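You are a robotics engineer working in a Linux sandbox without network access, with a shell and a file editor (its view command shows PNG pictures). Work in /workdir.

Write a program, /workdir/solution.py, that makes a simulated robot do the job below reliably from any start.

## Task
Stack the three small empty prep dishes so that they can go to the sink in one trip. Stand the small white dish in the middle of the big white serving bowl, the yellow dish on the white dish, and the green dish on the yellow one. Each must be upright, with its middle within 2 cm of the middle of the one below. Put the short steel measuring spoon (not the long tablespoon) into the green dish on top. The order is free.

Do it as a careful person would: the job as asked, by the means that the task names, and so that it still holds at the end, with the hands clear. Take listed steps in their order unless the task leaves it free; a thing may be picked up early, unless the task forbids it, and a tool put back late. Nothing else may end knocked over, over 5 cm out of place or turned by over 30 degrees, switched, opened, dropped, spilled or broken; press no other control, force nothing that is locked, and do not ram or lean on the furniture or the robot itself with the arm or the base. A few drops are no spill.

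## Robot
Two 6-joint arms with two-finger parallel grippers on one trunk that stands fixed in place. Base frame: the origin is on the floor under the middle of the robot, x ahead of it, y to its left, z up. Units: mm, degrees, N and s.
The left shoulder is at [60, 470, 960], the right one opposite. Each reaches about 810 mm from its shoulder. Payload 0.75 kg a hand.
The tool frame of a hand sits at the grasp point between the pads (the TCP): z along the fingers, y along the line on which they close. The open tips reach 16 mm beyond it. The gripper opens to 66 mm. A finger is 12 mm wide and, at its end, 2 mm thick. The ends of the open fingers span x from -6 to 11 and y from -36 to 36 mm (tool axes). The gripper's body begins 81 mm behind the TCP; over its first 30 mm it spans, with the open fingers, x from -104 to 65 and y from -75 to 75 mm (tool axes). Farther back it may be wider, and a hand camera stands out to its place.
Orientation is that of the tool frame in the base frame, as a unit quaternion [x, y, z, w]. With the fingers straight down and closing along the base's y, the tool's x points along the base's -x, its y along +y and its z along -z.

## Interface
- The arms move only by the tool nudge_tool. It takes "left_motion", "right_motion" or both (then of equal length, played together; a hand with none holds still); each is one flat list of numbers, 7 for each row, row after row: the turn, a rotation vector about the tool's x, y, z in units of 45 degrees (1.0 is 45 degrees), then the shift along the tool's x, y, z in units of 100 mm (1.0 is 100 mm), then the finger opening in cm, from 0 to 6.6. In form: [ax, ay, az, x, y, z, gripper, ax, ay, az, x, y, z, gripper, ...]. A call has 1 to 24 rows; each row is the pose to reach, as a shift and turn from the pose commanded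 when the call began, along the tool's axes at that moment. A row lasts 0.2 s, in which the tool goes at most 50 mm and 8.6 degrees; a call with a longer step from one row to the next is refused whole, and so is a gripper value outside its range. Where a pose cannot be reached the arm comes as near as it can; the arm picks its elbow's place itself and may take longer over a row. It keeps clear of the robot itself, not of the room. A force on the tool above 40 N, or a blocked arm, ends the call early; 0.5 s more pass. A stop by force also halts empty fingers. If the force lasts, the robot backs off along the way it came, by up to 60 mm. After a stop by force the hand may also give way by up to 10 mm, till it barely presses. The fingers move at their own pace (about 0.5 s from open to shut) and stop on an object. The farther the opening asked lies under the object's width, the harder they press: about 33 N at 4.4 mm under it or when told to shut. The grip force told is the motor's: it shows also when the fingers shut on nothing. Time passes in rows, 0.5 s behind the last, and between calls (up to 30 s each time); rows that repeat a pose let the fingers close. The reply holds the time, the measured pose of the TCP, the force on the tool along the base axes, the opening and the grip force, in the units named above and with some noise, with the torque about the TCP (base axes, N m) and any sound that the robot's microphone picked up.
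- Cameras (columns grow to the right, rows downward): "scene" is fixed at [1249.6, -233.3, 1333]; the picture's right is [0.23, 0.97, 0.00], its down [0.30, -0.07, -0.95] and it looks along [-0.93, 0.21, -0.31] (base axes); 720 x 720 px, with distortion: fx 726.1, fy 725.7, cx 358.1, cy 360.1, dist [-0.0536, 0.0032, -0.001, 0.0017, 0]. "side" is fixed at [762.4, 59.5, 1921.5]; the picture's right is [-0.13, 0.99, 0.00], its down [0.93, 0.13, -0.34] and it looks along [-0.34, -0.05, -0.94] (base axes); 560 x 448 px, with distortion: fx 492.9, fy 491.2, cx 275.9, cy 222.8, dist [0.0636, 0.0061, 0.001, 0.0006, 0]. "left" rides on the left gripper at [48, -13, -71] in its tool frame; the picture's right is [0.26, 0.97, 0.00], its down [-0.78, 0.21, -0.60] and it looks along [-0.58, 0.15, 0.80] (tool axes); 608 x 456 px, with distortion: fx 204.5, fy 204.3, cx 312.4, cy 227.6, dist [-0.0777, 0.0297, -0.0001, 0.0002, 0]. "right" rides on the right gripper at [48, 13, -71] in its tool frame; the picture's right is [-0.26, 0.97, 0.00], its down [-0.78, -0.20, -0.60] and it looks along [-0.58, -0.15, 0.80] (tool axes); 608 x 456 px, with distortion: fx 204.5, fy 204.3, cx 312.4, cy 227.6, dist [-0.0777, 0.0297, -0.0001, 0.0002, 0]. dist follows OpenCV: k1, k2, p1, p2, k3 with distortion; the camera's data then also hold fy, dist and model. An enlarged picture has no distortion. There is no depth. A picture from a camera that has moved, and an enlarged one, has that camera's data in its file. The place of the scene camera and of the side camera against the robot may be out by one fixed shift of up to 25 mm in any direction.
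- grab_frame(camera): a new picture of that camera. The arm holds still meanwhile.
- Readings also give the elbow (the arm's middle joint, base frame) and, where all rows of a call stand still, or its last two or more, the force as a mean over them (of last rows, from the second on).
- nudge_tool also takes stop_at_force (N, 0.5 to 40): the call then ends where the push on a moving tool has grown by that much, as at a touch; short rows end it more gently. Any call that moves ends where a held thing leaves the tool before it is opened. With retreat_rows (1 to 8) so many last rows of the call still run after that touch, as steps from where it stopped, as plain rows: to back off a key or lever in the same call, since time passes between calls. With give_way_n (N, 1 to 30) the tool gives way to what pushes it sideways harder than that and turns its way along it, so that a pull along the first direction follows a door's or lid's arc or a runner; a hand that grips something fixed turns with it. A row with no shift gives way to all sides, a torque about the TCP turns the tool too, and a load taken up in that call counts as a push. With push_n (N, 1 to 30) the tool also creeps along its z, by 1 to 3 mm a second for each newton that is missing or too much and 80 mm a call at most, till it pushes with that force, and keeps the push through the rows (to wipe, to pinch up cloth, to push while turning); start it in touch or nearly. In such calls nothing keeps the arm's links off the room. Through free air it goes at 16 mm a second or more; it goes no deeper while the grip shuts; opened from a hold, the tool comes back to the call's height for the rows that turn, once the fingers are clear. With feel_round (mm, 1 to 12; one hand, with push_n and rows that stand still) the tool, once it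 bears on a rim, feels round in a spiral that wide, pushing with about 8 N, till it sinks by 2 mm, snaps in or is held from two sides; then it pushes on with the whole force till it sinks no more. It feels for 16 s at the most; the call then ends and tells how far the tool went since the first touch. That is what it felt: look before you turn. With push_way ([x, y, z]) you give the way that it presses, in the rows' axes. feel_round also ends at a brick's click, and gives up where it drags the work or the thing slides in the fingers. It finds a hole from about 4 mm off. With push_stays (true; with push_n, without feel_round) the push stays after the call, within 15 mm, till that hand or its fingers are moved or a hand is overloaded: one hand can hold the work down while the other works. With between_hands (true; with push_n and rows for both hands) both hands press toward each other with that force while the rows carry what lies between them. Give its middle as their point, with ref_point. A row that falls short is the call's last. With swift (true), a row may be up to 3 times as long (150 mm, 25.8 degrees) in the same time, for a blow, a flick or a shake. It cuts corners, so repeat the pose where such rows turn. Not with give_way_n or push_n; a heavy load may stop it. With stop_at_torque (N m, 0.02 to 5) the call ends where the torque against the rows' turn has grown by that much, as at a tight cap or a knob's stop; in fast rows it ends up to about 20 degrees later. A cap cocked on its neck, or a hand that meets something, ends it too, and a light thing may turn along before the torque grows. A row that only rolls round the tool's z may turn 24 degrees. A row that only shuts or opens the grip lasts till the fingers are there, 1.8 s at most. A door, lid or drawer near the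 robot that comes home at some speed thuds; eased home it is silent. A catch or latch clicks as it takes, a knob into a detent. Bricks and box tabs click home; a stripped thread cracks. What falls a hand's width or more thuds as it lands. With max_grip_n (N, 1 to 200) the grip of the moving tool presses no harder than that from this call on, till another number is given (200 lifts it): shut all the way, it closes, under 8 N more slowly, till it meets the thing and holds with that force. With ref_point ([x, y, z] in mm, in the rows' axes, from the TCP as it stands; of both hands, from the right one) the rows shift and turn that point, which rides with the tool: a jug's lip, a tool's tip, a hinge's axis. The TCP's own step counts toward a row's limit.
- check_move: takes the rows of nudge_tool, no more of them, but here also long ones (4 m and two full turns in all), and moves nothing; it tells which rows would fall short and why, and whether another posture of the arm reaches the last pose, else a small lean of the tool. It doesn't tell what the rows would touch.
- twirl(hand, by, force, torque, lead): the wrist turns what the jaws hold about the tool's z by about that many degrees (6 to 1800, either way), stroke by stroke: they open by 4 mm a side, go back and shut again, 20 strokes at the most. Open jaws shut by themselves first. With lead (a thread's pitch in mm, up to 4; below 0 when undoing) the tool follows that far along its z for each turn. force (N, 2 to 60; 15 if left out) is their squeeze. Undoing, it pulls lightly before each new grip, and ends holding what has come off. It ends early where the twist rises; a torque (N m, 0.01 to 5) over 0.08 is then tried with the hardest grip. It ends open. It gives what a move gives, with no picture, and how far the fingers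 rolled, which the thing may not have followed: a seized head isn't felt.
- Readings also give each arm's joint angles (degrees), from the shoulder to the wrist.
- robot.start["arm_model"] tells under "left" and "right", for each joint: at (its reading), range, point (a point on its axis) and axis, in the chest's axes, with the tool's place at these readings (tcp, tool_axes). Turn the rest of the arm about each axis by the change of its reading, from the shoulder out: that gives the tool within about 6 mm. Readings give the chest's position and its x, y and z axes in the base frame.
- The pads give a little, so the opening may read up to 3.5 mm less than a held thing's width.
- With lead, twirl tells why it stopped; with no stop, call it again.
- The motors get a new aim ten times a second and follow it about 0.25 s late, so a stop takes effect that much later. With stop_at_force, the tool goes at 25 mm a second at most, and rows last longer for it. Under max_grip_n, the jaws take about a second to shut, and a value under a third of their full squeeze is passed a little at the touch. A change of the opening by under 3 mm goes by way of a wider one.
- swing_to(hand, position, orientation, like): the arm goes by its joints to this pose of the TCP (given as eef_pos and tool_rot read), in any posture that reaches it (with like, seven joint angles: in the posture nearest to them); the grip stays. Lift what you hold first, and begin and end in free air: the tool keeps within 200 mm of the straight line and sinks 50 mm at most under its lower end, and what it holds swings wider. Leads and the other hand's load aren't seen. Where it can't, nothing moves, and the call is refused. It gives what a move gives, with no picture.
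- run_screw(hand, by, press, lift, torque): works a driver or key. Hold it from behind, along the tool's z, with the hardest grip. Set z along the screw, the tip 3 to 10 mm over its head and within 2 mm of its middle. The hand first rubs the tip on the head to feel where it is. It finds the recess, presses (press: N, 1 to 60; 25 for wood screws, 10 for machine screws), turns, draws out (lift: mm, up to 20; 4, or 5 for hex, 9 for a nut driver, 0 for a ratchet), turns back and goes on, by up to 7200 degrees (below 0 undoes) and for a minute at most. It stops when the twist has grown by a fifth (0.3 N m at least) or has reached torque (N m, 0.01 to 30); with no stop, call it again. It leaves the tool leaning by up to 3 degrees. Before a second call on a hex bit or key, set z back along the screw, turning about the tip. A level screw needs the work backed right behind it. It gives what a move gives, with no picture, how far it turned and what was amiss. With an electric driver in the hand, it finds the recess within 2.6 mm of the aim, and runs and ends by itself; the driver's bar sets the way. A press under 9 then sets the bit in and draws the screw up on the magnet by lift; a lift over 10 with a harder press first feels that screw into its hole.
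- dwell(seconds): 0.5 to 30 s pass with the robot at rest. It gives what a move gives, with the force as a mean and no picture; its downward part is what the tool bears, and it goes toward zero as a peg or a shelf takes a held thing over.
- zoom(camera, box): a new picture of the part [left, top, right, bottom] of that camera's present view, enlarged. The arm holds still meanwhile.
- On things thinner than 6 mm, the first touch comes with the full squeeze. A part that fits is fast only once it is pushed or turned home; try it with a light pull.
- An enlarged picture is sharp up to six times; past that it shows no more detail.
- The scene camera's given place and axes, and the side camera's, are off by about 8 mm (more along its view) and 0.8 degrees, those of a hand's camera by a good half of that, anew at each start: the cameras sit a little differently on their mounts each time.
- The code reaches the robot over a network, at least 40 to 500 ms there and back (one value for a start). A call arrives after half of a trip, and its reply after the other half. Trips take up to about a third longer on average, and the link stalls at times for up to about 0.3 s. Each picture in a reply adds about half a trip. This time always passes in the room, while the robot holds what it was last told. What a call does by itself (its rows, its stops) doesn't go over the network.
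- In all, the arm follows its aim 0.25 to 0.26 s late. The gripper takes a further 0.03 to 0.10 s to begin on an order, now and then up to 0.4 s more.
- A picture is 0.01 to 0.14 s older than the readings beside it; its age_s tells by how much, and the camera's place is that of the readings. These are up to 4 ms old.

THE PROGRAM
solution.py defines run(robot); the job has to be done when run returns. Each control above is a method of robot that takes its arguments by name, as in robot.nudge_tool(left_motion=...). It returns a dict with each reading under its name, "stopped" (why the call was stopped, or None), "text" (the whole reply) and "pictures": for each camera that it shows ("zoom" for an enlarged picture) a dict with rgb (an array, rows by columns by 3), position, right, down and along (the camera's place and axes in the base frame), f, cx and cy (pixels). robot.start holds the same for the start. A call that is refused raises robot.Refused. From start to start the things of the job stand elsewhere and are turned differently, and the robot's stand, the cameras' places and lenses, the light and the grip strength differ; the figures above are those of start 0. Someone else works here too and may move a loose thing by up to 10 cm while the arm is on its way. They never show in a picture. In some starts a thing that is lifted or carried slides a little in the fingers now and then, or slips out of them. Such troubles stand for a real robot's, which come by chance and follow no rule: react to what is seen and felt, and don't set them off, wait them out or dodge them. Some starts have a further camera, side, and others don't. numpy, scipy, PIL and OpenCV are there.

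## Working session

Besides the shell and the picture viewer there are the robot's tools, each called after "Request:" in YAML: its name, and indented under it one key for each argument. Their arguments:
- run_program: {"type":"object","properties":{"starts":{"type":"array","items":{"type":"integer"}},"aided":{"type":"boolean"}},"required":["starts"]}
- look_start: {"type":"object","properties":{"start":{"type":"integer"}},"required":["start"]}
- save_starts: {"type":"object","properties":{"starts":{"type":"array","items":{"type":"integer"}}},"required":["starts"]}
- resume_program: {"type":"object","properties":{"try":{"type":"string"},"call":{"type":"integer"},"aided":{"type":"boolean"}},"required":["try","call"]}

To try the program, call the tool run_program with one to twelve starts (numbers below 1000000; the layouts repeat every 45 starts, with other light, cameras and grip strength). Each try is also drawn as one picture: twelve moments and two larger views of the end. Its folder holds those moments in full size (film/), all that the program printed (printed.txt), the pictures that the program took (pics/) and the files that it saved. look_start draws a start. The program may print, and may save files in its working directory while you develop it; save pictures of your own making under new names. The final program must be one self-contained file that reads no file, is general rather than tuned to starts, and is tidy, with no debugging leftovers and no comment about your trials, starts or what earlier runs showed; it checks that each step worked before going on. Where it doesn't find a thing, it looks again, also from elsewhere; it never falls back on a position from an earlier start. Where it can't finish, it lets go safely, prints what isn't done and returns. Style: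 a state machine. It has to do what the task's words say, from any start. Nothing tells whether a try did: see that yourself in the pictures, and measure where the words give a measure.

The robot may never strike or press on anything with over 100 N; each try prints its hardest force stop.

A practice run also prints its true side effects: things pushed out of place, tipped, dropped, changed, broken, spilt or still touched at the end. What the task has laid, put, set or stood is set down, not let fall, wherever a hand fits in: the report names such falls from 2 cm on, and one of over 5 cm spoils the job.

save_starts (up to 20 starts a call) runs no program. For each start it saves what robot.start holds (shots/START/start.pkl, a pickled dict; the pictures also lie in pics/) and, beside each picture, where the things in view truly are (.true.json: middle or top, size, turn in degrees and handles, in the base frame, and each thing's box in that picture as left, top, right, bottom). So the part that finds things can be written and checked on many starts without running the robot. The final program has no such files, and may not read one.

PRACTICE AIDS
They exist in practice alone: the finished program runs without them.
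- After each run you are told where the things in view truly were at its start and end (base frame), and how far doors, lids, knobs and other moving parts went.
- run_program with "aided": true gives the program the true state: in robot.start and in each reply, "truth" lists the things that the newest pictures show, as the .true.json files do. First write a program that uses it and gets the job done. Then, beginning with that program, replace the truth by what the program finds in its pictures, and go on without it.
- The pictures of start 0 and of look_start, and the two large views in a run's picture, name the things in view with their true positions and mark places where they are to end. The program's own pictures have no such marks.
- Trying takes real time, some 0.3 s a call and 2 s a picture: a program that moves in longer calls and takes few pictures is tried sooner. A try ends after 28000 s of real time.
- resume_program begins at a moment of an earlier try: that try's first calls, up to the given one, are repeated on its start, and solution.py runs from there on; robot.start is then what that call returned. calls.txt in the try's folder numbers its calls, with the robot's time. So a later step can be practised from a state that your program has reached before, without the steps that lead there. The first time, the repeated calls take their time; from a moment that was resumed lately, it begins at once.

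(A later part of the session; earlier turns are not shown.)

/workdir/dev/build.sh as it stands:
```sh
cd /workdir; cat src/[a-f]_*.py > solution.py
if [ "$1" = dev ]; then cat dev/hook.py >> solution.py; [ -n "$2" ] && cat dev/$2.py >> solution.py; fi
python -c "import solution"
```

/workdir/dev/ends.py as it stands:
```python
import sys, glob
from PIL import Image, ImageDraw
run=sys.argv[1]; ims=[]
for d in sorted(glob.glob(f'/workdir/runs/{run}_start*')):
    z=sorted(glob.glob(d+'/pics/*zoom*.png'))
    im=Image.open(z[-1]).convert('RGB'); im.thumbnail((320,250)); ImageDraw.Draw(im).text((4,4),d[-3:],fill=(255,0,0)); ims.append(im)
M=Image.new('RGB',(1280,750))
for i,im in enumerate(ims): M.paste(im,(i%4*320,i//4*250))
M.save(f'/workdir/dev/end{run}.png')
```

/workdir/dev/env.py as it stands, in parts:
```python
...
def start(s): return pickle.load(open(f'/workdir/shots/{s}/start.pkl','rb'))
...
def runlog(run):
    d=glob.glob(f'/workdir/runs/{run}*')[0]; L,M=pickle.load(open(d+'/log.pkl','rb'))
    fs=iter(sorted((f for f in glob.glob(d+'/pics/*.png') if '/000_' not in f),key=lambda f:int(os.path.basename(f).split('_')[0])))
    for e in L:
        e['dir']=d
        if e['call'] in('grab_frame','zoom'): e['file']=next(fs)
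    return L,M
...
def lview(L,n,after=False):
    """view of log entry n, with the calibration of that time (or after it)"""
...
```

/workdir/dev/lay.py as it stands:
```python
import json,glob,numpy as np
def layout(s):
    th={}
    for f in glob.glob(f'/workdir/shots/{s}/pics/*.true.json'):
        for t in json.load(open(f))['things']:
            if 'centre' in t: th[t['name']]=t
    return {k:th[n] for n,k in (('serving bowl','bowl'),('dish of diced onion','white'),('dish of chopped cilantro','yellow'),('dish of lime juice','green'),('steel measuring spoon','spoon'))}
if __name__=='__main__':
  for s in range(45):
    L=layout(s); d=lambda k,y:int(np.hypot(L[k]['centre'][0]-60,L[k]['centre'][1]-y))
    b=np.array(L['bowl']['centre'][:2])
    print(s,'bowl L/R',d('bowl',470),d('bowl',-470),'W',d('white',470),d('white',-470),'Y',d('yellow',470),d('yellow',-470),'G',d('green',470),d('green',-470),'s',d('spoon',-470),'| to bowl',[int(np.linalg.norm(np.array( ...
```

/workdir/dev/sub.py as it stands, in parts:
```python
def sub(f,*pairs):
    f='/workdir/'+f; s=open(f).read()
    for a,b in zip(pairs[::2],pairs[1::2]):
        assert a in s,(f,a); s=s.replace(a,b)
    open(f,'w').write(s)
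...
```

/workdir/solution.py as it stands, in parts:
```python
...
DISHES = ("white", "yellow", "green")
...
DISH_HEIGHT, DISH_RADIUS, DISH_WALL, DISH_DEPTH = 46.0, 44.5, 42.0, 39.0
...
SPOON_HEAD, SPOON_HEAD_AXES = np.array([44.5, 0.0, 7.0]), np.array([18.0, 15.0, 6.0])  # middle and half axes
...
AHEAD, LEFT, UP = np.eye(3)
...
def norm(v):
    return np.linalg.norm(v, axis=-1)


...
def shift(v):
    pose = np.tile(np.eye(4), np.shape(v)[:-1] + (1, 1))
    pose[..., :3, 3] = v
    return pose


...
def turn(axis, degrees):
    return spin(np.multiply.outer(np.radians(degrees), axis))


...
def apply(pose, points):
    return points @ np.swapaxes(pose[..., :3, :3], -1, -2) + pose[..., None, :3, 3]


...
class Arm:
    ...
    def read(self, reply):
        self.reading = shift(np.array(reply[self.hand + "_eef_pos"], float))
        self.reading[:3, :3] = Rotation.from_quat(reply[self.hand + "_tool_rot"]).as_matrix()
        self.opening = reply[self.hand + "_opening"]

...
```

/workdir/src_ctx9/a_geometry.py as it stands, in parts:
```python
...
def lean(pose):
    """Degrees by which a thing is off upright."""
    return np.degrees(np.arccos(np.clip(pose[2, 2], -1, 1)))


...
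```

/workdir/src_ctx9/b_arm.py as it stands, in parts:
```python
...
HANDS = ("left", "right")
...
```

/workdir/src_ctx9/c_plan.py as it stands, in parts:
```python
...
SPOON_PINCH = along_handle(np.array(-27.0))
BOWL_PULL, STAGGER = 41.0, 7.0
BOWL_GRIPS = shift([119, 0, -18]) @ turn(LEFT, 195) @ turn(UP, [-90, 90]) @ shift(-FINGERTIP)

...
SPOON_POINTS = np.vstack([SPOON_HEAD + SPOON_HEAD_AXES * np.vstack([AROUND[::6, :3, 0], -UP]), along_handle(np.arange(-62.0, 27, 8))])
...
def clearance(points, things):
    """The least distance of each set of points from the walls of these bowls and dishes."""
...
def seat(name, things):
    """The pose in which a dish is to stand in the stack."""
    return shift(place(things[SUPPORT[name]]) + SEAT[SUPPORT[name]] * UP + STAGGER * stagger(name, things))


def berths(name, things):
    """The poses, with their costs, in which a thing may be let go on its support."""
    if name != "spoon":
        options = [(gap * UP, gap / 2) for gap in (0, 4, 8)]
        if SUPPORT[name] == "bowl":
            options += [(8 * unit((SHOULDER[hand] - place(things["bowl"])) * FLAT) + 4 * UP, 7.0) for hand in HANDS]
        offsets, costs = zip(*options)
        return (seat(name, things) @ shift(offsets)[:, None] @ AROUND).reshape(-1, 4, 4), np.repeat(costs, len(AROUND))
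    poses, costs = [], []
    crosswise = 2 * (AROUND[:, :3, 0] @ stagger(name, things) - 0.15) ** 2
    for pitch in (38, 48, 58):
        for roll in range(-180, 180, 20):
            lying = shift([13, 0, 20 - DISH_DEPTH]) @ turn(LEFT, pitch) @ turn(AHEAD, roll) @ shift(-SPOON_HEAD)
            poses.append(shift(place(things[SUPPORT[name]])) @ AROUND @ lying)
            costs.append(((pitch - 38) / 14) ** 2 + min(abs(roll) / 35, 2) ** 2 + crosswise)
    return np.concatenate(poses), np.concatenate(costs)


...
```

```bash
cd /workdir && python - <<'E'
exec(open('dev/sub.py').read())
sub('src/c_plan.py',
'''            lying = shift([13, 0, 20 - DISH_DEPTH]) @ turn(LEFT, pitch) @ turn(AHEAD, roll) @ shift(-SPOON_HEAD)
''',
'''            attitude = turn(LEFT, pitch) @ turn(AHEAD, roll)
            head = [SPOON_REACH - norm(attitude[0, :3] * SPOON_HEAD_AXES), 0, 20 - DISH_DEPTH]
            lying = shift(head) @ attitude @ shift(-SPOON_HEAD)
''',
'''BOWL_PULL, STAGGER = 41.0, 7.0
''',
'''SPOON_REACH = 31.0  # how far past the middle of the dish the spoon's head goes in
BOWL_PULL, STAGGER = 41.0, 7.0
''')
E
sh dev/build.sh; diff dev/solution_028.py solution.py
cat > /tmp/t.py <<'E'
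exec(open('/workdir/dev/env.py').read())
th={'bowl':shift([450.,0,1010])}
for n in DISHES: th[n]=seat(n,th)
P,c=berths('spoon',th)
pts=apply(P,SPOON_POINTS)
print(len(P), np.percentile(clearance(pts,{'green':th['green']}),[0,10,50,100]))
for h in (12,25,40): print(h,np.percentile(clearance(pts+h*UP,{'green':th['green']}),[0,10,50,100]))
E
OMP_NUM_THREADS=1 python /tmp/t.py
```

```text
348a349
> SPOON_REACH = 31.0  # how far past the middle of the dish the spoon's head goes in
490c491,493
<             lying = shift([13, 0, 20 - DISH_DEPTH]) @ turn(LEFT, pitch) @ turn(AHEAD, roll) @ shift(-SPOON_HEAD)
---
>             attitude = turn(LEFT, pitch) @ turn(AHEAD, roll)
>             head = [SPOON_REACH - norm(attitude[0, :3] * SPOON_HEAD_AXES), 0, 20 - DISH_DEPTH]
>             lying = shift(head) @ attitude @ shift(-SPOON_HEAD)
3888 [4.  4.  6.  7.5]
12 [7.2 7.2 7.4 8.1]
25 [7.8 7.9 8.2 9.1]
40 [12.  12.8 14.7 16.2]
```

Request:
run_program:
  starts: [251,252,253,254,255,256,257,258,259,260,261,262]
  aided: false

```text
start 251: the program ran to its end; ended at 367 s after 186 calls; force stops 0; side effects: none; picture: runs/030_start251/film.png
truly, at the start (base frame, mm): dish of diced onion middle [445.0, 280.0, 933.0], turned -9.0 degrees; serving bowl top [562.0, 27.0, 918.0], turned -19.0 degrees; dish of chopped cilantro middle [606.0, 258.0, 933.0], turned 86.0 degrees; dish of lime juice middle [617.0, -293.0, 933.0], turned -5.0 degrees; steel measuring spoon middle [554.0, -192.0, 919.0], turned -167.0 degrees; serving bowl middle [562.0, 27.0, 960.0], turned -19.0 degrees
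truly, at the end (base frame, mm): dish of diced onion middle [529.0, 43.0, 941.0], turned -8.0 degrees; serving bowl top [526.0, 42.0, 918.0], turned -24.0 degrees; dish of chopped cilantro middle [523.0, 48.0, 987.0], turned 74.0 degrees; dish of lime juice middle [517.0, 53.0, 1033.0], turned 46.0 degrees; steel measuring spoon middle [543.0, 78.0, 1047.0], turned -163.0 degrees
truly, parts that move: third worktop cupboard drawer slides from 0 (shut) to 340 (open) mm: 0 at the start, 0 to 0 on the way, 0 at the end
The dishes are stacked and the spoon is in the green one.

start 252: the program ran to its end; ended at 261 s after 133 calls; force stops 0; side effects: none; picture: runs/030_start252/film.png
truly, at the start (base frame, mm): dish of diced onion middle [410.0, 371.0, 933.0], turned 159.0 degrees; serving bowl top [432.0, -40.0, 918.0], turned -2.0 degrees; dish of chopped cilantro middle [470.0, 145.0, 933.0], turned -90.0 degrees; dish of lime juice middle [510.0, -307.0, 933.0], turned 88.0 degrees; steel measuring spoon middle [360.0, -298.0, 919.0], turned -148.0 degrees; serving bowl middle [432.0, -40.0, 960.0], turned -2.0 degrees
truly, at the end (base frame, mm): dish of diced onion middle [432.0, -43.0, 941.0], turned 138.0 degrees; serving bowl top [432.0, -40.0, 918.0], turned -2.0 degrees; dish of chopped cilantro middle [427.0, -35.0, 987.0], turned -38.0 degrees; dish of lime juice middle [425.0, -29.0, 1033.0], turned 116.0 degrees; steel measuring spoon middle [461.0, -7.0, 1049.0], turned -149.0 degrees
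truly, parts that move: second worktop cupboard drawer slides from 0 (shut) to 340 (open) mm: 0 at the start, 0 to 0 on the way, 0 at the end; third worktop cupboard drawer slides from 0 (shut) to 340 (open) mm: 0 at the start, 0 to 0 on the way, 0 at the end; fourth worktop cupboard drawer slides from 0 (shut) to 340 (open) mm: 0 at the start, 0 to 0 on the way, 0 at the end
The dishes are stacked and the spoon is in the green one.

start 253: the program ran to its end; ended at 258 s after 129 calls; force stops 0; side effects: none; picture: runs/030_start253/film.png
truly, at the start (base frame, mm): dish of diced onion middle [447.0, 315.0, 933.0], turned 69.0 degrees; serving bowl top [511.0, 0.0, 918.0], turned -90.0 degrees; dish of chopped cilantro middle [610.0, 224.0, 933.0], turned -2.0 degrees; dish of lime juice middle [689.0, -220.0, 933.0], turned -41.0 degrees; steel measuring spoon middle [452.0, -303.0, 919.0], turned 53.0 degrees; serving bowl middle [511.0, 0.0, 960.0], turned -90.0 degrees
truly, at the end (base frame, mm): dish of diced onion middle [514.0, -2.0, 941.0], turned 66.0 degrees; serving bowl top [511.0, 0.0, 918.0], turned -90.0 degrees; dish of chopped cilantro middle [508.0, 1.0, 987.0], turned -45.0 degrees; dish of lime juice middle [506.0, 5.0, 1033.0], turned -21.0 degrees; steel measuring spoon middle [533.0, 1.0, 1047.0], turned 167.0 degrees
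truly, parts that move: second worktop cupboard drawer slides from 0 (shut) to 340 (open) mm: 0 at the start, 0 to 0 on the way, 0 at the end; third worktop cupboard drawer slides from 0 (shut) to 340 (open) mm: 0 at the start, 0 to 0 on the way, 0 at the end
The dishes are stacked and the spoon is in the green one.

start 254: the program ran to its end; ended at 333 s after 152 calls; force stops 0; side effects: none; picture: runs/030_start254/film.png
truly, at the start (base frame, mm): dish of diced onion middle [376.0, 298.0, 933.0], turned -107.0 degrees; serving bowl top [507.0, 18.0, 918.0], turned 85.0 degrees; dish of chopped cilantro middle [630.0, 224.0, 933.0], turned 20.0 degrees; dish of lime juice middle [611.0, -258.0, 933.0], turned -171.0 degrees; steel measuring spoon middle [442.0, -324.0, 919.0], turned 64.0 degrees; serving bowl middle [507.0, 18.0, 960.0], turned 85.0 degrees
truly, at the end (base frame, mm): dish of diced onion middle [505.0, 15.0, 941.0], turned -98.0 degrees; serving bowl top [507.0, 18.0, 918.0], turned 85.0 degrees; dish of chopped cilantro middle [497.0, 21.0, 987.0], turned -7.0 degrees; dish of lime juice middle [490.0, 28.0, 1033.0], turned -154.0 degrees; steel measuring spoon middle [518.0, 22.0, 1046.0], turned 167.0 degrees
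truly, parts that move: third worktop cupboard drawer slides from 0 (shut) to 340 (open) mm: 0 at the start, 0 to 0 on the way, 0 at the end; second worktop cupboard drawer slides from 0 (shut) to 340 (open) mm: 0 at the start, 0 to 0 on the way, 0 at the end; fourth worktop cupboard drawer slides from 0 (shut) to 340 (open) mm: 0 at the start, 0 to 0 on the way, 0 at the end
CARRY: stopped in row 14 (left hand): the held thing left the tool; the commanded pose is now the measured one
The dishes are stacked and the spoon is in the green one.

start 255: the program ran to its end; ended at 261 s after 128 calls; force stops 0; side effects: none; picture: runs/030_start255/film.png
truly, at the start (base frame, mm): dish of diced onion middle [326.0, 269.0, 933.0], turned -26.0 degrees; serving bowl top [500.0, 17.0, 918.0], turned 94.0 degrees; dish of chopped cilantro middle [623.0, 225.0, 933.0], turned -124.0 degrees; dish of lime juice middle [550.0, -273.0, 933.0], turned 77.0 degrees; steel measuring spoon middle [351.0, -263.0, 919.0], turned 0.0 degrees; serving bowl middle [500.0, 17.0, 960.0], turned 94.0 degrees
truly, at the end (base frame, mm): dish of diced onion middle [502.0, 16.0, 941.0], turned -5.0 degrees; serving bowl top [500.0, 17.0, 918.0], turned 94.0 degrees; dish of chopped cilantro middle [497.0, 20.0, 987.0], turned -138.0 degrees; dish of lime juice middle [494.0, 25.0, 1033.0], turned 117.0 degrees; steel measuring spoon middle [525.0, 32.0, 1047.0], turned -172.0 degrees; potato masher middle [560.0, 459.0, 940.0], turned -90.0 degrees
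truly, parts that move: third worktop cupboard drawer slides from 0 (shut) to 340 (open) mm: 0 at the start, 0 to 0 on the way, 0 at the end
The dishes are stacked and the spoon is in the green one.

start 256: the program ran to its end; ended at 265 s after 133 calls; force stops 0; side effects: none; picture: runs/030_start256/film.png
truly, at the start (base frame, mm): dish of diced onion middle [470.0, 278.0, 933.0], turned 60.0 degrees; serving bowl top [520.0, 0.0, 918.0], turned -90.0 degrees; dish of chopped cilantro middle [741.0, 193.0, 933.0], turned 16.0 degrees; dish of lime juice middle [533.0, -195.0, 933.0], turned 100.0 degrees; steel measuring spoon middle [381.0, -216.0, 919.0], turned 67.0 degrees; serving bowl middle [520.0, 0.0, 960.0], turned -90.0 degrees
truly, at the end (base frame, mm): dish of diced onion middle [520.0, -4.0, 941.0], turned 32.0 degrees; serving bowl top [520.0, 0.0, 918.0], turned -90.0 degrees; dish of chopped cilantro middle [514.0, 2.0, 987.0], turned -37.0 degrees; dish of lime juice middle [513.0, 10.0, 1033.0], turned 89.0 degrees; steel measuring spoon middle [539.0, 8.0, 1046.0], turned 175.0 degrees
The dishes are stacked and the spoon is in the green one.

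start 257: the program ran to its end; ended at 322 s after 139 calls; force stops 0; side effects: none; picture: runs/030_start257/film.png
truly, at the start (base frame, mm): dish of diced onion middle [353.0, 175.0, 933.0], turned 174.0 degrees; serving bowl top [462.0, -188.0, 918.0], turned 22.0 degrees; dish of chopped cilantro middle [533.0, 67.0, 933.0], turned 70.0 degrees; dish of lime juice middle [493.0, -486.0, 933.0], turned 89.0 degrees; steel measuring spoon middle [353.0, -488.0, 919.0], turned -174.0 degrees; serving bowl middle [462.0, -188.0, 960.0], turned 22.0 degrees; potato masher middle [560.0, 267.0, 940.0], turned -90.0 degrees; garlic bulb middle [600.0, 680.0, 936.0], turned -90.0 degrees
truly, at the end (base frame, mm): dish of diced onion middle [462.0, -186.0, 941.0], turned 161.0 degrees; serving bowl top [462.0, -188.0, 918.0], turned 22.0 degrees; dish of chopped cilantro middle [458.0, -180.0, 987.0], turned 152.0 degrees; dish of lime juice middle [454.0, -175.0, 1033.0], turned 134.0 degrees; steel measuring spoon middle [480.0, -158.0, 1046.0], turned -149.0 degrees; serving bowl middle [462.0, -188.0, 960.0], turned 22.0 degrees
truly, parts that move: fourth worktop cupboard drawer slides from 0 (shut) to 340 (open) mm: 0 at the start, 0 to 0 on the way, 0 at the end
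The dishes are stacked and the spoon is in the green one.

start 258: the program ran to its end; ended at 279 s after 129 calls; force stops 0; side effects: none; picture: runs/030_start258/film.png
truly, at the start (base frame, mm): dish of diced onion middle [317.0, 185.0, 933.0], turned -107.0 degrees; serving bowl top [468.0, -50.0, 918.0], turned -90.0 degrees; dish of chopped cilantro middle [605.0, 158.0, 933.0], turned -25.0 degrees; dish of lime juice middle [484.0, -345.0, 933.0], turned 136.0 degrees; steel measuring spoon middle [337.0, -277.0, 919.0], turned 74.0 degrees; serving bowl middle [468.0, -50.0, 960.0], turned -90.0 degrees; potato masher middle [618.0, 370.0, 940.0], turned -90.0 degrees; garlic bulb middle [600.0, 630.0, 936.0], turned -90.0 degrees
truly, at the end (base frame, mm): dish of diced onion middle [468.0, -53.0, 941.0], turned -87.0 degrees; serving bowl top [468.0, -50.0, 918.0], turned -90.0 degrees; dish of chopped cilantro middle [464.0, -47.0, 987.0], turned -78.0 degrees; dish of lime juice middle [461.0, -41.0, 1033.0], turned 118.0 degrees; steel measuring spoon middle [486.0, -22.0, 1047.0], turned -145.0 degrees
truly, parts that move: third worktop cupboard drawer slides from 0 (shut) to 340 (open) mm: 0 at the start, 0 to 0 on the way, 0 at the end
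The dishes are stacked and the spoon is in the green one.

start 259: the program ran to its end; ended at 268 s after 126 calls; force stops 0; side effects: none; picture: runs/030_start259/film.png
truly, at the start (base frame, mm): dish of diced onion middle [323.0, 292.0, 933.0], turned 125.0 degrees; serving bowl top [385.0, 24.0, 918.0], turned 175.0 degrees; dish of chopped cilantro middle [593.0, 220.0, 933.0], turned -24.0 degrees; dish of lime juice middle [469.0, -240.0, 933.0], turned 59.0 degrees; steel measuring spoon middle [294.0, -281.0, 919.0], turned 120.0 degrees; serving bowl middle [385.0, 24.0, 960.0], turned 175.0 degrees; potato masher middle [560.0, 428.0, 940.0], turned -90.0 degrees
truly, at the end (base frame, mm): dish of diced onion middle [384.0, 25.0, 941.0], turned 106.0 degrees; serving bowl top [385.0, 24.0, 918.0], turned 175.0 degrees; dish of chopped cilantro middle [379.0, 31.0, 987.0], turned -37.0 degrees; dish of lime juice middle [373.0, 38.0, 1033.0], turned 95.0 degrees; steel measuring spoon middle [396.0, 50.0, 1049.0], turned -152.0 degrees; potato masher middle [560.0, 428.0, 940.0], turned -90.0 degrees
truly, parts that move: third worktop cupboard drawer slides from 0 (shut) to 340 (open) mm: 0 at the start, 0 to 0 on the way, 0 at the end; fourth worktop cupboard drawer slides from 0 (shut) to 340 (open) mm: 0 at the start, 0 to 0 on the way, 0 at the end
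The dishes are stacked and the spoon is in the green one.

start 260: the program ran to its end; ended at 367 s after 165 calls; force stops 0; side effects: none; picture: runs/030_start260/film.png
truly, at the start (base frame, mm): dish of diced onion middle [391.0, 425.0, 933.0], turned 112.0 degrees; serving bowl top [410.0, 105.0, 918.0], turned -90.0 degrees; dish of chopped cilantro middle [604.0, 311.0, 933.0], turned -62.0 degrees; dish of lime juice middle [614.0, -165.0, 933.0], turned -156.0 degrees; steel measuring spoon middle [463.0, -132.0, 919.0], turned -2.0 degrees; serving bowl middle [410.0, 105.0, 960.0], turned -90.0 degrees
truly, at the end (base frame, mm): dish of diced onion middle [410.0, 102.0, 941.0], turned 52.0 degrees; serving bowl top [410.0, 105.0, 918.0], turned -90.0 degrees; dish of chopped cilantro middle [404.0, 107.0, 987.0], turned -95.0 degrees; dish of lime juice middle [400.0, 111.0, 1033.0], turned -131.0 degrees; steel measuring spoon middle [427.0, 117.0, 1046.0], turned -177.0 degrees; potato masher middle [560.0, 525.0, 940.0], turned -90.0 degrees
CARRY: stopped in row 9 (left hand): the held thing left the tool; the commanded pose is now the measured one
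SET_DOWN: out of reach
The dishes are stacked and the spoon is in the green one.

start 261: the program ran to its end; ended at 223 s after 125 calls; force stops 0; side effects: none; picture: runs/030_start261/film.png
truly, at the start (base frame, mm): dish of diced onion middle [409.0, 299.0, 933.0], turned 104.0 degrees; serving bowl top [399.0, -16.0, 918.0], turned -6.0 degrees; dish of chopped cilantro middle [583.0, 207.0, 933.0], turned -86.0 degrees; dish of lime juice middle [523.0, -346.0, 933.0], turned -30.0 degrees; steel measuring spoon middle [415.0, -235.0, 919.0], turned -83.0 degrees; serving bowl middle [399.0, -16.0, 960.0], turned -6.0 degrees
truly, at the end (base frame, mm): dish of diced onion middle [399.0, -17.0, 941.0], turned 84.0 degrees; serving bowl top [399.0, -16.0, 918.0], turned -6.0 degrees; dish of chopped cilantro middle [397.0, -10.0, 987.0], turned -128.0 degrees; dish of lime juice middle [395.0, -4.0, 1033.0], turned 3.0 degrees; steel measuring spoon middle [415.0, 14.0, 1046.0], turned -136.0 degrees; potato masher middle [560.0, 397.0, 940.0], turned -90.0 degrees
The dishes are stacked and the spoon is in the green one.

start 262: the program ran to its end; ended at 282 s after 126 calls; force stops 0; side effects: none; picture: runs/030_start262/film.png
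truly, at the start (base frame, mm): dish of diced onion middle [421.0, 289.0, 933.0], turned 1.0 degrees; serving bowl top [402.0, 13.0, 918.0], turned 180.0 degrees; dish of chopped cilantro middle [610.0, 151.0, 933.0], turned 152.0 degrees; dish of lime juice middle [665.0, -224.0, 933.0], turned 78.0 degrees; steel measuring spoon middle [379.0, -204.0, 919.0], turned -169.0 degrees; serving bowl middle [402.0, 13.0, 960.0], turned 180.0 degrees
truly, at the end (base frame, mm): dish of diced onion middle [401.0, 12.0, 941.0], turned -16.0 degrees; serving bowl top [402.0, 13.0, 918.0], turned 180.0 degrees; dish of chopped cilantro middle [394.0, 17.0, 987.0], turned 159.0 degrees; dish of lime juice middle [388.0, 21.0, 1033.0], turned 96.0 degrees; steel measuring spoon middle [407.0, 44.0, 1047.0], turned -126.0 degrees; potato masher middle [560.0, 408.0, 940.0], turned -90.0 degrees
truly, parts that move: third worktop cupboard drawer slides from 0 (shut) to 340 (open) mm: 0 at the start, 0 to 0 on the way, 0 at the end
The dishes are stacked and the spoon is in the green one.
```

```bash
cd /workdir && cp solution.py dev/solution_030.py && python dev/ends.py 030; python - <<'E'
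import numpy as np
R={251:[(562,27),(526,42),(529,43),(523,48),(517,53),(543,78),-163],
252:[(432,-40),(432,-40),(432,-43),(427,-35),(425,-29),(461,-7),-149],
253:[(511,0),(511,0),(514,-2),(508,1),(506,5),(533,1),167],
254:[(507,18),(507,18),(505,15),(497,21),(490,28),(518,22),167],
255:[(500,17),(500,17),(502,16),(497,20),(494,25),(525,32),-172],
256:[(520,0),(520,0),(520,-4),(514,2),(513,10),(539,8),175],
257:[(462,-188),(462,-188),(462,-186),(458,-180),(454,-175),(480,-158),-149],
258:[(468,-50),(468,-50),(468,-53),(464,-47),(461,-41),(486,-22),-145],
259:[(385,24),(385,24),(384,25),(379,31),(373,38),(396,50),-152],
260:[(410,105),(410,105),(410,102),(404,107),(400,111),(427,117),-177],
261:[(399,-16),(399,-16),(399,-17),(397,-10),(395,-4),(415,14),-136],
262:[(402,13),(402,13),(401,12),(394,17),(388,21),(407,44),-126]}
for k,v in R.items():
    p=[np.array(x,float) for x in v[:6]]; h=np.radians(v[6]); d=p[5]-p[4]
    print(k,'bowl moved %.0f'%np.linalg.norm(p[1]-p[0]),'offsets',[round(float(np.linalg.norm(p[i+1]-p[i])),1) for i in (1,2,3,4)],'along %.1f across %.1f'%(d@[np.cos(h),np.sin(h)],d@[-np.sin(h),np.cos(h)]))
E
```

```text
251 bowl moved 39 offsets [3.2, 7.8, 7.8, 36.1] along -32.2 across -16.3
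252 bowl moved 0 offsets [3.0, 9.4, 6.3, 42.2] along -42.2 across -0.3
253 bowl moved 0 offsets [3.6, 6.7, 4.5, 27.3] along -27.2 across -2.2
254 bowl moved 0 offsets [3.6, 10.0, 9.9, 28.6] along -28.6 across -0.5
255 bowl moved 0 offsets [2.2, 6.4, 5.8, 31.8] along -31.7 across -2.6
256 bowl moved 0 offsets [4.0, 8.5, 8.1, 26.1] along -26.1 across -0.3
257 bowl moved 0 offsets [2.0, 7.2, 6.4, 31.1] along -31.0 across -1.2
258 bowl moved 0 offsets [3.0, 7.2, 6.7, 31.4] along -31.4 across -1.2
259 bowl moved 0 offsets [1.4, 7.8, 9.2, 25.9] along -25.9 across 0.2
260 bowl moved 0 offsets [3.0, 7.8, 5.7, 27.7] along -27.3 across -4.6
261 bowl moved 0 offsets [1.0, 7.3, 6.3, 26.9] along -26.9 across 0.9
262 bowl moved 0 offsets [1.4, 8.6, 7.2, 29.8] along -29.8 across 1.9
```

View /workdir/dev/end030.png

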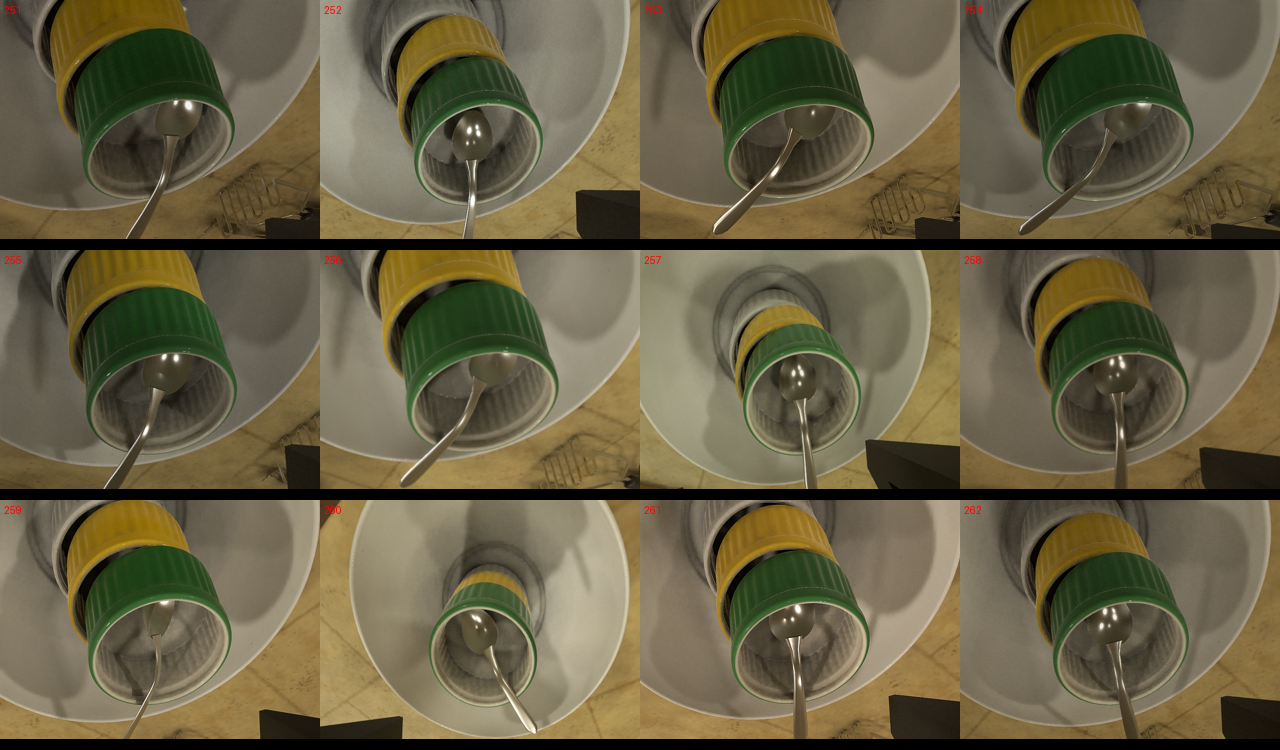

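```bash
cd /workdir && tail -32 runs/030_start252/calls.txt | tr '\n' ';'; python - <<'E'
import glob, json, numpy as np
from PIL import Image, ImageDraw
M=Image.new('RGB',(1280,640))
d='runs/030_start252'
fs=sorted(glob.glob(d+'/pics/*.png'))
for c,f in enumerate(fs[-8:-2]):
    im=Image.open(f).convert('RGB'); im=im.resize((426,320)); ImageDraw.Draw(im).text((4,4),f[-25:],fill=(255,0,0)); M.paste(im,(c%3*426,c//3*320))
M.save('dev/tmp.png')
E
cat dev/exp_resume.py
```

```text
102 202.9 s grab_frame;103 204.6 s zoom;104 210.1 s nudge_tool;105 212.5 s nudge_tool;106 213.6 s nudge_tool;107 213.7 s grab_frame;108 215.9 s nudge_tool;109 216.0 s grab_frame;110 218.8 s nudge_tool;111 220.2 s nudge_tool;112 221.7 s nudge_tool;113 222.7 s nudge_tool;114 224.4 s nudge_tool;115 226.0 s nudge_tool;116 226.2 s grab_frame;117 228.7 s nudge_tool;118 232.4 s nudge_tool;119 232.5 s grab_frame;120 235.8 s nudge_tool;121 235.9 s grab_frame;122 239.1 s nudge_tool;123 239.3 s grab_frame;124 241.3 s nudge_tool;125 242.9 s nudge_tool;126 244.6 s nudge_tool;127 247.1 s nudge_tool;128 248.7 s nudge_tool;129 250.4 s nudge_tool;130 254.7 s nudge_tool;131 254.8 s grab_frame;132 255.8 s zoom;133 260.8 s nudge_tool;
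def MAIN(job,spy):
    real=job.survey
    def survey():
        real(); spy.grab_frame(camera='scene')
        for k in ('bowl','white','yellow'): job.things[k]=spy.tp(k)
        job.things.pop('green',None)
        job.stack.update({k:place(job.things[k])-place(job.things['bowl']) for k in ('white','yellow')})
        job.picks.update(white=1,yellow=1,green=1,spoon=int(spy.T['spoon']['centre'][2]>960)); job.bowl_pulled=True
        return State.INSPECT
    job.survey=survey; job.run()
```

View /workdir/dev/tmp.png

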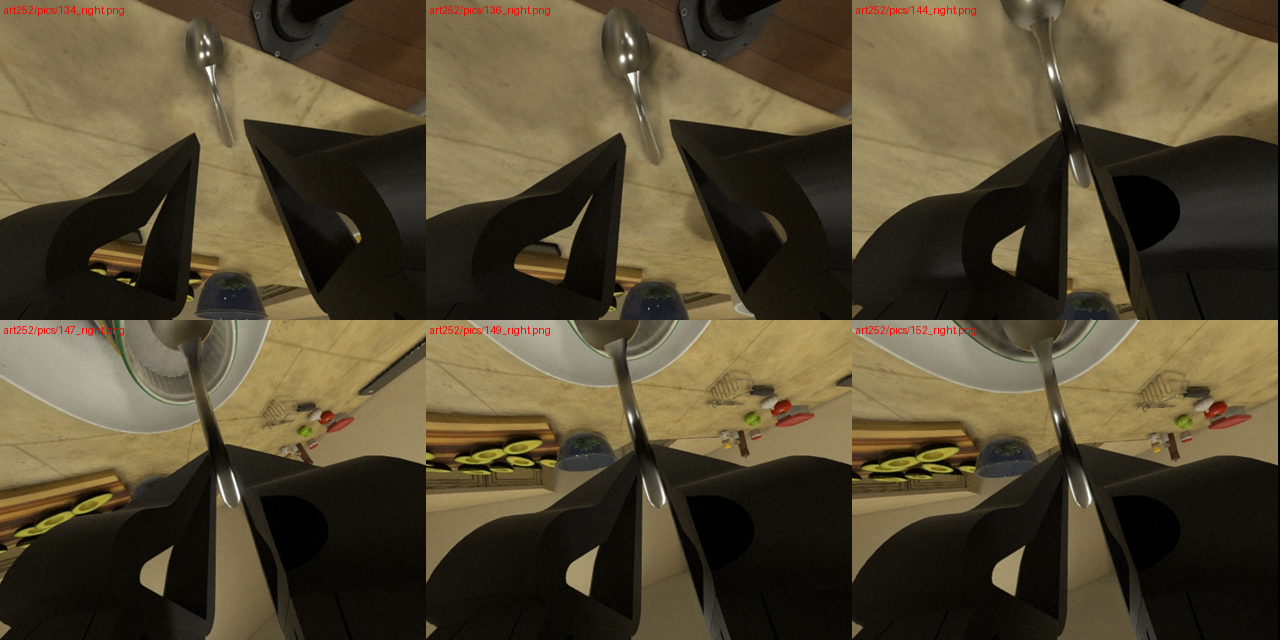

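```bash
cd /workdir && cat > solution.py <<'E'
import numpy as np
def run(robot):
    def tell(tag):
        r = robot.grab_frame(camera="scene"); r = robot.grab_frame(camera="right") if not any('spoon' in t['name'] for t in r['truth']) else r
        T = {t['name']: t for t in r['truth']}
        s, g = T.get('steel measuring spoon'), T.get('dish of lime juice')
        print(tag, {k: s[k] for k in ('centre', 'yaw', 'tilt')}, g['centre'], np.array(s['centre']) - g['centre'])
    print({k: v for k, v in robot.start.items() if k.startswith('right_') and 'joint' not in k})
    tell('held')
    r = robot.nudge_tool(right_motion=[0, 0, 0, 0, 0, 0, 2.2] * 4); tell('opened')
    r = robot.nudge_tool(right_motion=sum(([0, 0, 0, 0, 0, -0.1 * i, 2.2] for i in (1, 2, 3, 3)), [])); tell('withdrawn')
E
```

```text
(no output)
```

Request:
resume_program:
  try: "030_start252"
  call: 126
  aided: true

```text
start 252: the program ran to its end; ended at 249 s after 5 calls; force stops 0; side effects: none; picture: runs/031_start252/film.png
truly, at the start (base frame, mm): dish of diced onion middle [410.0, 371.0, 933.0], turned 159.0 degrees; serving bowl top [432.0, -40.0, 918.0], turned -2.0 degrees; dish of chopped cilantro middle [470.0, 145.0, 933.0], turned -90.0 degrees; dish of lime juice middle [510.0, -307.0, 933.0], turned 88.0 degrees; steel measuring spoon middle [360.0, -298.0, 919.0], turned -148.0 degrees; serving bowl middle [432.0, -40.0, 960.0], turned -2.0 degrees
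truly, at the end (base frame, mm): dish of diced onion middle [432.0, -43.0, 941.0], turned 138.0 degrees; serving bowl top [432.0, -40.0, 918.0], turned -2.0 degrees; dish of chopped cilantro middle [427.0, -35.0, 987.0], turned -38.0 degrees; dish of lime juice middle [425.0, -29.0, 1033.0], turned 116.0 degrees; steel measuring spoon middle [458.0, -9.0, 1048.0], turned -149.0 degrees; serving bowl middle [432.0, -40.0, 960.0], turned -2.0 degrees; third worktop cupboard drawer middle [535.0, -90.0, 761.0], slid to 0.0 (shut 0.0, open 340.0)
truly, parts that move: second worktop cupboard drawer slides from 0 (shut) to 340 (open) mm: 0 at the start, 0 to 0 on the way, 0 at the end; third worktop cupboard drawer slides from 0 (shut) to 340 (open) mm: 0 at the start, 0 to 0 on the way, 0 at the end; fourth worktop cupboard drawer slides from 0 (shut) to 340 (open) mm: 0 at the start, 0 to 0 on the way, 0 at the end
{'right_eef_pos': [452.5, -25.0, 1101.4], 'right_tool_rot': [-0.235, 0.887, 0.106, 0.384], 'right_contact_force': [5.7, 8.3, 12.8], 'right_moment': [-0.37, 0.35, -0.15], 'right_opening': 7.8, 'right_finger_force': 32.3, 'right_elbow': [152.0, -342.0, 1221.9]}
held {'centre': [440.0, -20.0, 1074.0], 'yaw': -150.0, 'tilt': 65} [425.0, -29.0, 1033.0] [15.  9. 41.]
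opened {'centre': [458.0, -9.0, 1048.0], 'yaw': -149.0, 'tilt': 24} [425.0, -29.0, 1033.0] [33. 20. 15.]
withdrawn {'centre': [458.0, -9.0, 1048.0], 'yaw': -149.0, 'tilt': 24} [425.0, -29.0, 1033.0] [33. 20. 15.]
```

```bash
cd /workdir && cat > solution.py <<'E'
import numpy as np
def run(robot):
    def tell(tag):
        r = robot.grab_frame(camera="scene"); r = robot.grab_frame(camera="right") if not any('spoon' in t['name'] for t in r['truth']) else r
        T = {t['name']: t for t in r['truth']}
        s, g = T.get('steel measuring spoon'), T.get('dish of lime juice')
        print(tag, {k: s[k] for k in ('centre', 'yaw', 'tilt')}, g['centre'], np.array(s['centre']) - g['centre'])
    print({k: v for k, v in robot.start.items() if k in ('right_eef_pos', 'right_tool_rot', 'right_opening')})
    tell('held')
    robot.dwell(seconds=3); tell('later')
E
```

```text
(no output)
```

Request:
resume_program:
  try: "030_start252"
  call: 124
  aided: true

```text
start 252: the program ran to its end; ended at 245 s after 3 calls; force stops 0; side effects: measuring spoon is still touched; picture: runs/032_start252/film.png
truly, at the start (base frame, mm): dish of diced onion middle [410.0, 371.0, 933.0], turned 159.0 degrees; serving bowl top [432.0, -40.0, 918.0], turned -2.0 degrees; dish of chopped cilantro middle [470.0, 145.0, 933.0], turned -90.0 degrees; dish of lime juice middle [510.0, -307.0, 933.0], turned 88.0 degrees; steel measuring spoon middle [360.0, -298.0, 919.0], turned -148.0 degrees; serving bowl middle [432.0, -40.0, 960.0], turned -2.0 degrees
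truly, at the end (base frame, mm): dish of diced onion middle [432.0, -43.0, 941.0], turned 138.0 degrees; serving bowl top [432.0, -40.0, 918.0], turned -2.0 degrees; dish of chopped cilantro middle [427.0, -35.0, 987.0], turned -38.0 degrees; dish of lime juice middle [425.0, -29.0, 1033.0], turned 116.0 degrees; steel measuring spoon middle [444.0, -18.0, 1093.0], turned -149.0 degrees; serving bowl middle [432.0, -40.0, 960.0], turned -2.0 degrees; third worktop cupboard drawer middle [535.0, -90.0, 761.0], slid to 0.0 (shut 0.0, open 340.0)
truly, parts that move: second worktop cupboard drawer slides from 0 (shut) to 340 (open) mm: 0 at the start, 0 to 0 on the way, 0 at the end; third worktop cupboard drawer slides from 0 (shut) to 340 (open) mm: 0 at the start, 0 to 0 on the way, 0 at the end; fourth worktop cupboard drawer slides from 0 (shut) to 340 (open) mm: 0 at the start, 0 to 0 on the way, 0 at the end
{'right_eef_pos': [455.4, -21.6, 1121.6], 'right_tool_rot': [-0.239, 0.891, 0.103, 0.371], 'right_opening': 7.8}
held {'centre': [444.0, -17.0, 1094.0], 'yaw': -149.0, 'tilt': 66} [425.0, -29.0, 1033.0] [19. 12. 61.]
later {'centre': [444.0, -18.0, 1093.0], 'yaw': -149.0, 'tilt': 66} [425.0, -29.0, 1033.0] [19. 11. 60.]
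```

Request:
resume_program:
  try: "030_start252"
  call: 125
  aided: true

```text
start 252: the program ran to its end; ended at 247 s after 3 calls; force stops 0; side effects: measuring spoon is still touched; picture: runs/033_start252/film.png
truly, at the start (base frame, mm): dish of diced onion middle [410.0, 371.0, 933.0], turned 159.0 degrees; serving bowl top [432.0, -40.0, 918.0], turned -2.0 degrees; dish of chopped cilantro middle [470.0, 145.0, 933.0], turned -90.0 degrees; dish of lime juice middle [510.0, -307.0, 933.0], turned 88.0 degrees; steel measuring spoon middle [360.0, -298.0, 919.0], turned -148.0 degrees; serving bowl middle [432.0, -40.0, 960.0], turned -2.0 degrees
truly, at the end (base frame, mm): dish of diced onion middle [432.0, -43.0, 941.0], turned 138.0 degrees; dish of chopped cilantro middle [427.0, -35.0, 987.0], turned -38.0 degrees; dish of lime juice middle [425.0, -29.0, 1033.0], turned 116.0 degrees; steel measuring spoon middle [439.0, -22.0, 1081.0], turned -150.0 degrees; serving bowl middle [432.0, -40.0, 960.0], turned -2.0 degrees; third worktop cupboard drawer middle [535.0, -90.0, 761.0], slid to 0.0 (shut 0.0, open 340.0)
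truly, parts that move: third worktop cupboard drawer slides from 0 (shut) to 340 (open) mm: 0 at the start, 0 to 0 on the way, 0 at the end
{'right_eef_pos': [451.7, -27.0, 1108.4], 'right_tool_rot': [-0.237, 0.889, 0.106, 0.377], 'right_opening': 7.8}
held {'centre': [440.0, -22.0, 1081.0], 'yaw': -150.0, 'tilt': 67} [425.0, -29.0, 1033.0] [15.  7. 48.]
later {'centre': [439.0, -22.0, 1081.0], 'yaw': -150.0, 'tilt': 67} [425.0, -29.0, 1033.0] [14.  7. 48.]
```

```bash
cd /workdir && sh dev/build.sh && cmp solution.py dev/solution_030.py && cat > dev/spoonheld.py <<'E'
exec(open('/workdir/dev/env.py').read())
def cases(runs):
  for run in runs:
    for d in sorted(glob.glob(f'/workdir/runs/{run}_start*')):
        if not os.path.exists(d+'/log.pkl'): continue
        try: L,M=runlog(os.path.basename(d))
        except Exception as ex: continue
        for e in L:
            if e['call']=='grab_frame' and e['name']=='spoon' and e['holding'] and 'spoon' in e['T'] and e['kw']['camera'] in HANDS: yield d,L,e
if __name__=='__main__':
  last=None
  for d,L,e in cases(sys.argv[1:]):
    v=lview(L,e['n']); P=v.tool@np.linalg.inv(e['grip']); t=e['T']['spoon']
    if d!=last: print(); print(d[-12:],'op %.1f gt %3.0f'%(v.opening,np.degrees(np.arcsin(e['grip'][0,2]))),end=' |'); last=d
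    print(' %s %2.0f/%2d'%(e['state'][0],lean(P),t['tilt']),end='')
E
OMP_NUM_THREADS=1 python dev/spoonheld.py 020 021 022 023 024 025 026 027
```

```text
020_start181 op 8.2 gt   0 | G  0/ 3 C 50/49 S 51/50 S 51/51
020_start182 op 8.8 gt -10 | G  1/ 0 C 51/56 S 50/54 S 51/55
020_start184 op 7.8 gt   0 | G  1/ 0 C 57/56 S 57/55 S 57/56
020_start185 op 8.0 gt   0 | G  0/ 3 C 38/40 S 38/39 S 38/39
020_start186 op 7.3 gt   0 | G  1/ 3 C 50/51 S 51/52 S 50/52
020_start187 op 0.8 gt -10 | G  0/73 G 91/73 C 82/68 S 83/69 S 83/70
020_start188 op 8.2 gt   0 | G  0/ 2 C 41/40 S 42/41 S 42/41
020_start189 op 7.8 gt   0 | G  0/ 7 C 60/61 S 59/60 S 59/60
020_start190 op 7.9 gt   0 | G  1/ 2 C 53/53 S 52/52 S 53/53
020_start191 op 7.4 gt   0 | G  1/ 7 C 59/58 S 59/56 S 58/55
020_start192 op 9.3 gt -10 | G  1/ 1 C 58/59 S 56/57 S 57/58
021_start183 op 7.8 gt   0 | G  1/ 9 C 59/55 S 57/58 S 58/58
022_start168 op 7.9 gt   0 | G  1/ 1 C 47/47 S 47/47 S 48/47
024_start194 op 8.8 gt   0 | G  1/ 1 C 59/60 S 58/59 S 59/60
024_start197 op 9.0 gt   0 | G  1/ 1 C 51/50 S 50/50 S 51/50
024_start198 op 1.0 gt   0 | G  1/82 S  1/86 S  1/89 G  1/90 G 90/90
024_start199 op 7.8 gt   0 | G  1/ 7 C 60/59 S 60/59 S 60/58
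025_start201 op 7.9 gt   0 | G  1/ 5 C 58/56 S 59/58 S 59/57
025_start202 op 7.7 gt   0 | G  1/ 1 C 58/58 S 60/59 S 60/59
025_start203 op 7.9 gt  10 | G  1/ 1 C 81/84 S 82/84 S 82/84
025_start204 op 9.2 gt -10 | G  0/ 0 C 42/41 S 42/41 S 42/41
025_start205 op 9.0 gt   0 | G  0/ 0 C 41/44 S 42/44 S 42/44
025_start206 op 9.2 gt -20 | G  0/ 1 C 47/53 S 49/54 S 48/53
025_start207 op 7.9 gt   0 | G  0/ 2 C 41/42 S 48/48 S 49/49
025_start208 op 7.8 gt   0 | G  1/ 1 C 57/55 S 59/58 S 60/59
025_start209 op 7.4 gt   0 | G  1/ 2 C 57/58 S 60/60 S 59/60
025_start210 op 7.8 gt   0 | G  1/ 3 C 59/60 S 60/61 S 60/61
025_start211 op 8.0 gt   0 | G  0/ 2 C 58/58 S 60/60 S 59/59
025_start212 op 8.0 gt   0 | G  0/ 9 G  0/ 1 C 37/37 S 38/37 S 38/37
026_start216 op 7.9 gt   0 | G  0/ 7 C 50/47 S 52/49 S 51/49
026_start219 op 0.9 gt   0 | G  1/77 G 78/77 C 51/49 S 51/50 S 51/51
026_start220 op 7.5 gt   0 | G  1/ 7 C 58/53 S 60/54 S 59/53
027_start214 op 8.1 gt   0 | G  0/ 1 C 47/48 S 50/51 S 51/52
027_start221 op 8.2 gt   0 | G  1/ 8 C 47/48 S 48/50 S 48/49
027_start223 op 7.8 gt   0 | G  1/ 4 C 50/48 S 51/50 S 51/50
027_start224 op 9.0 gt -10 | G  0/ 0 C 47/48 S 48/48 S 47/47
```

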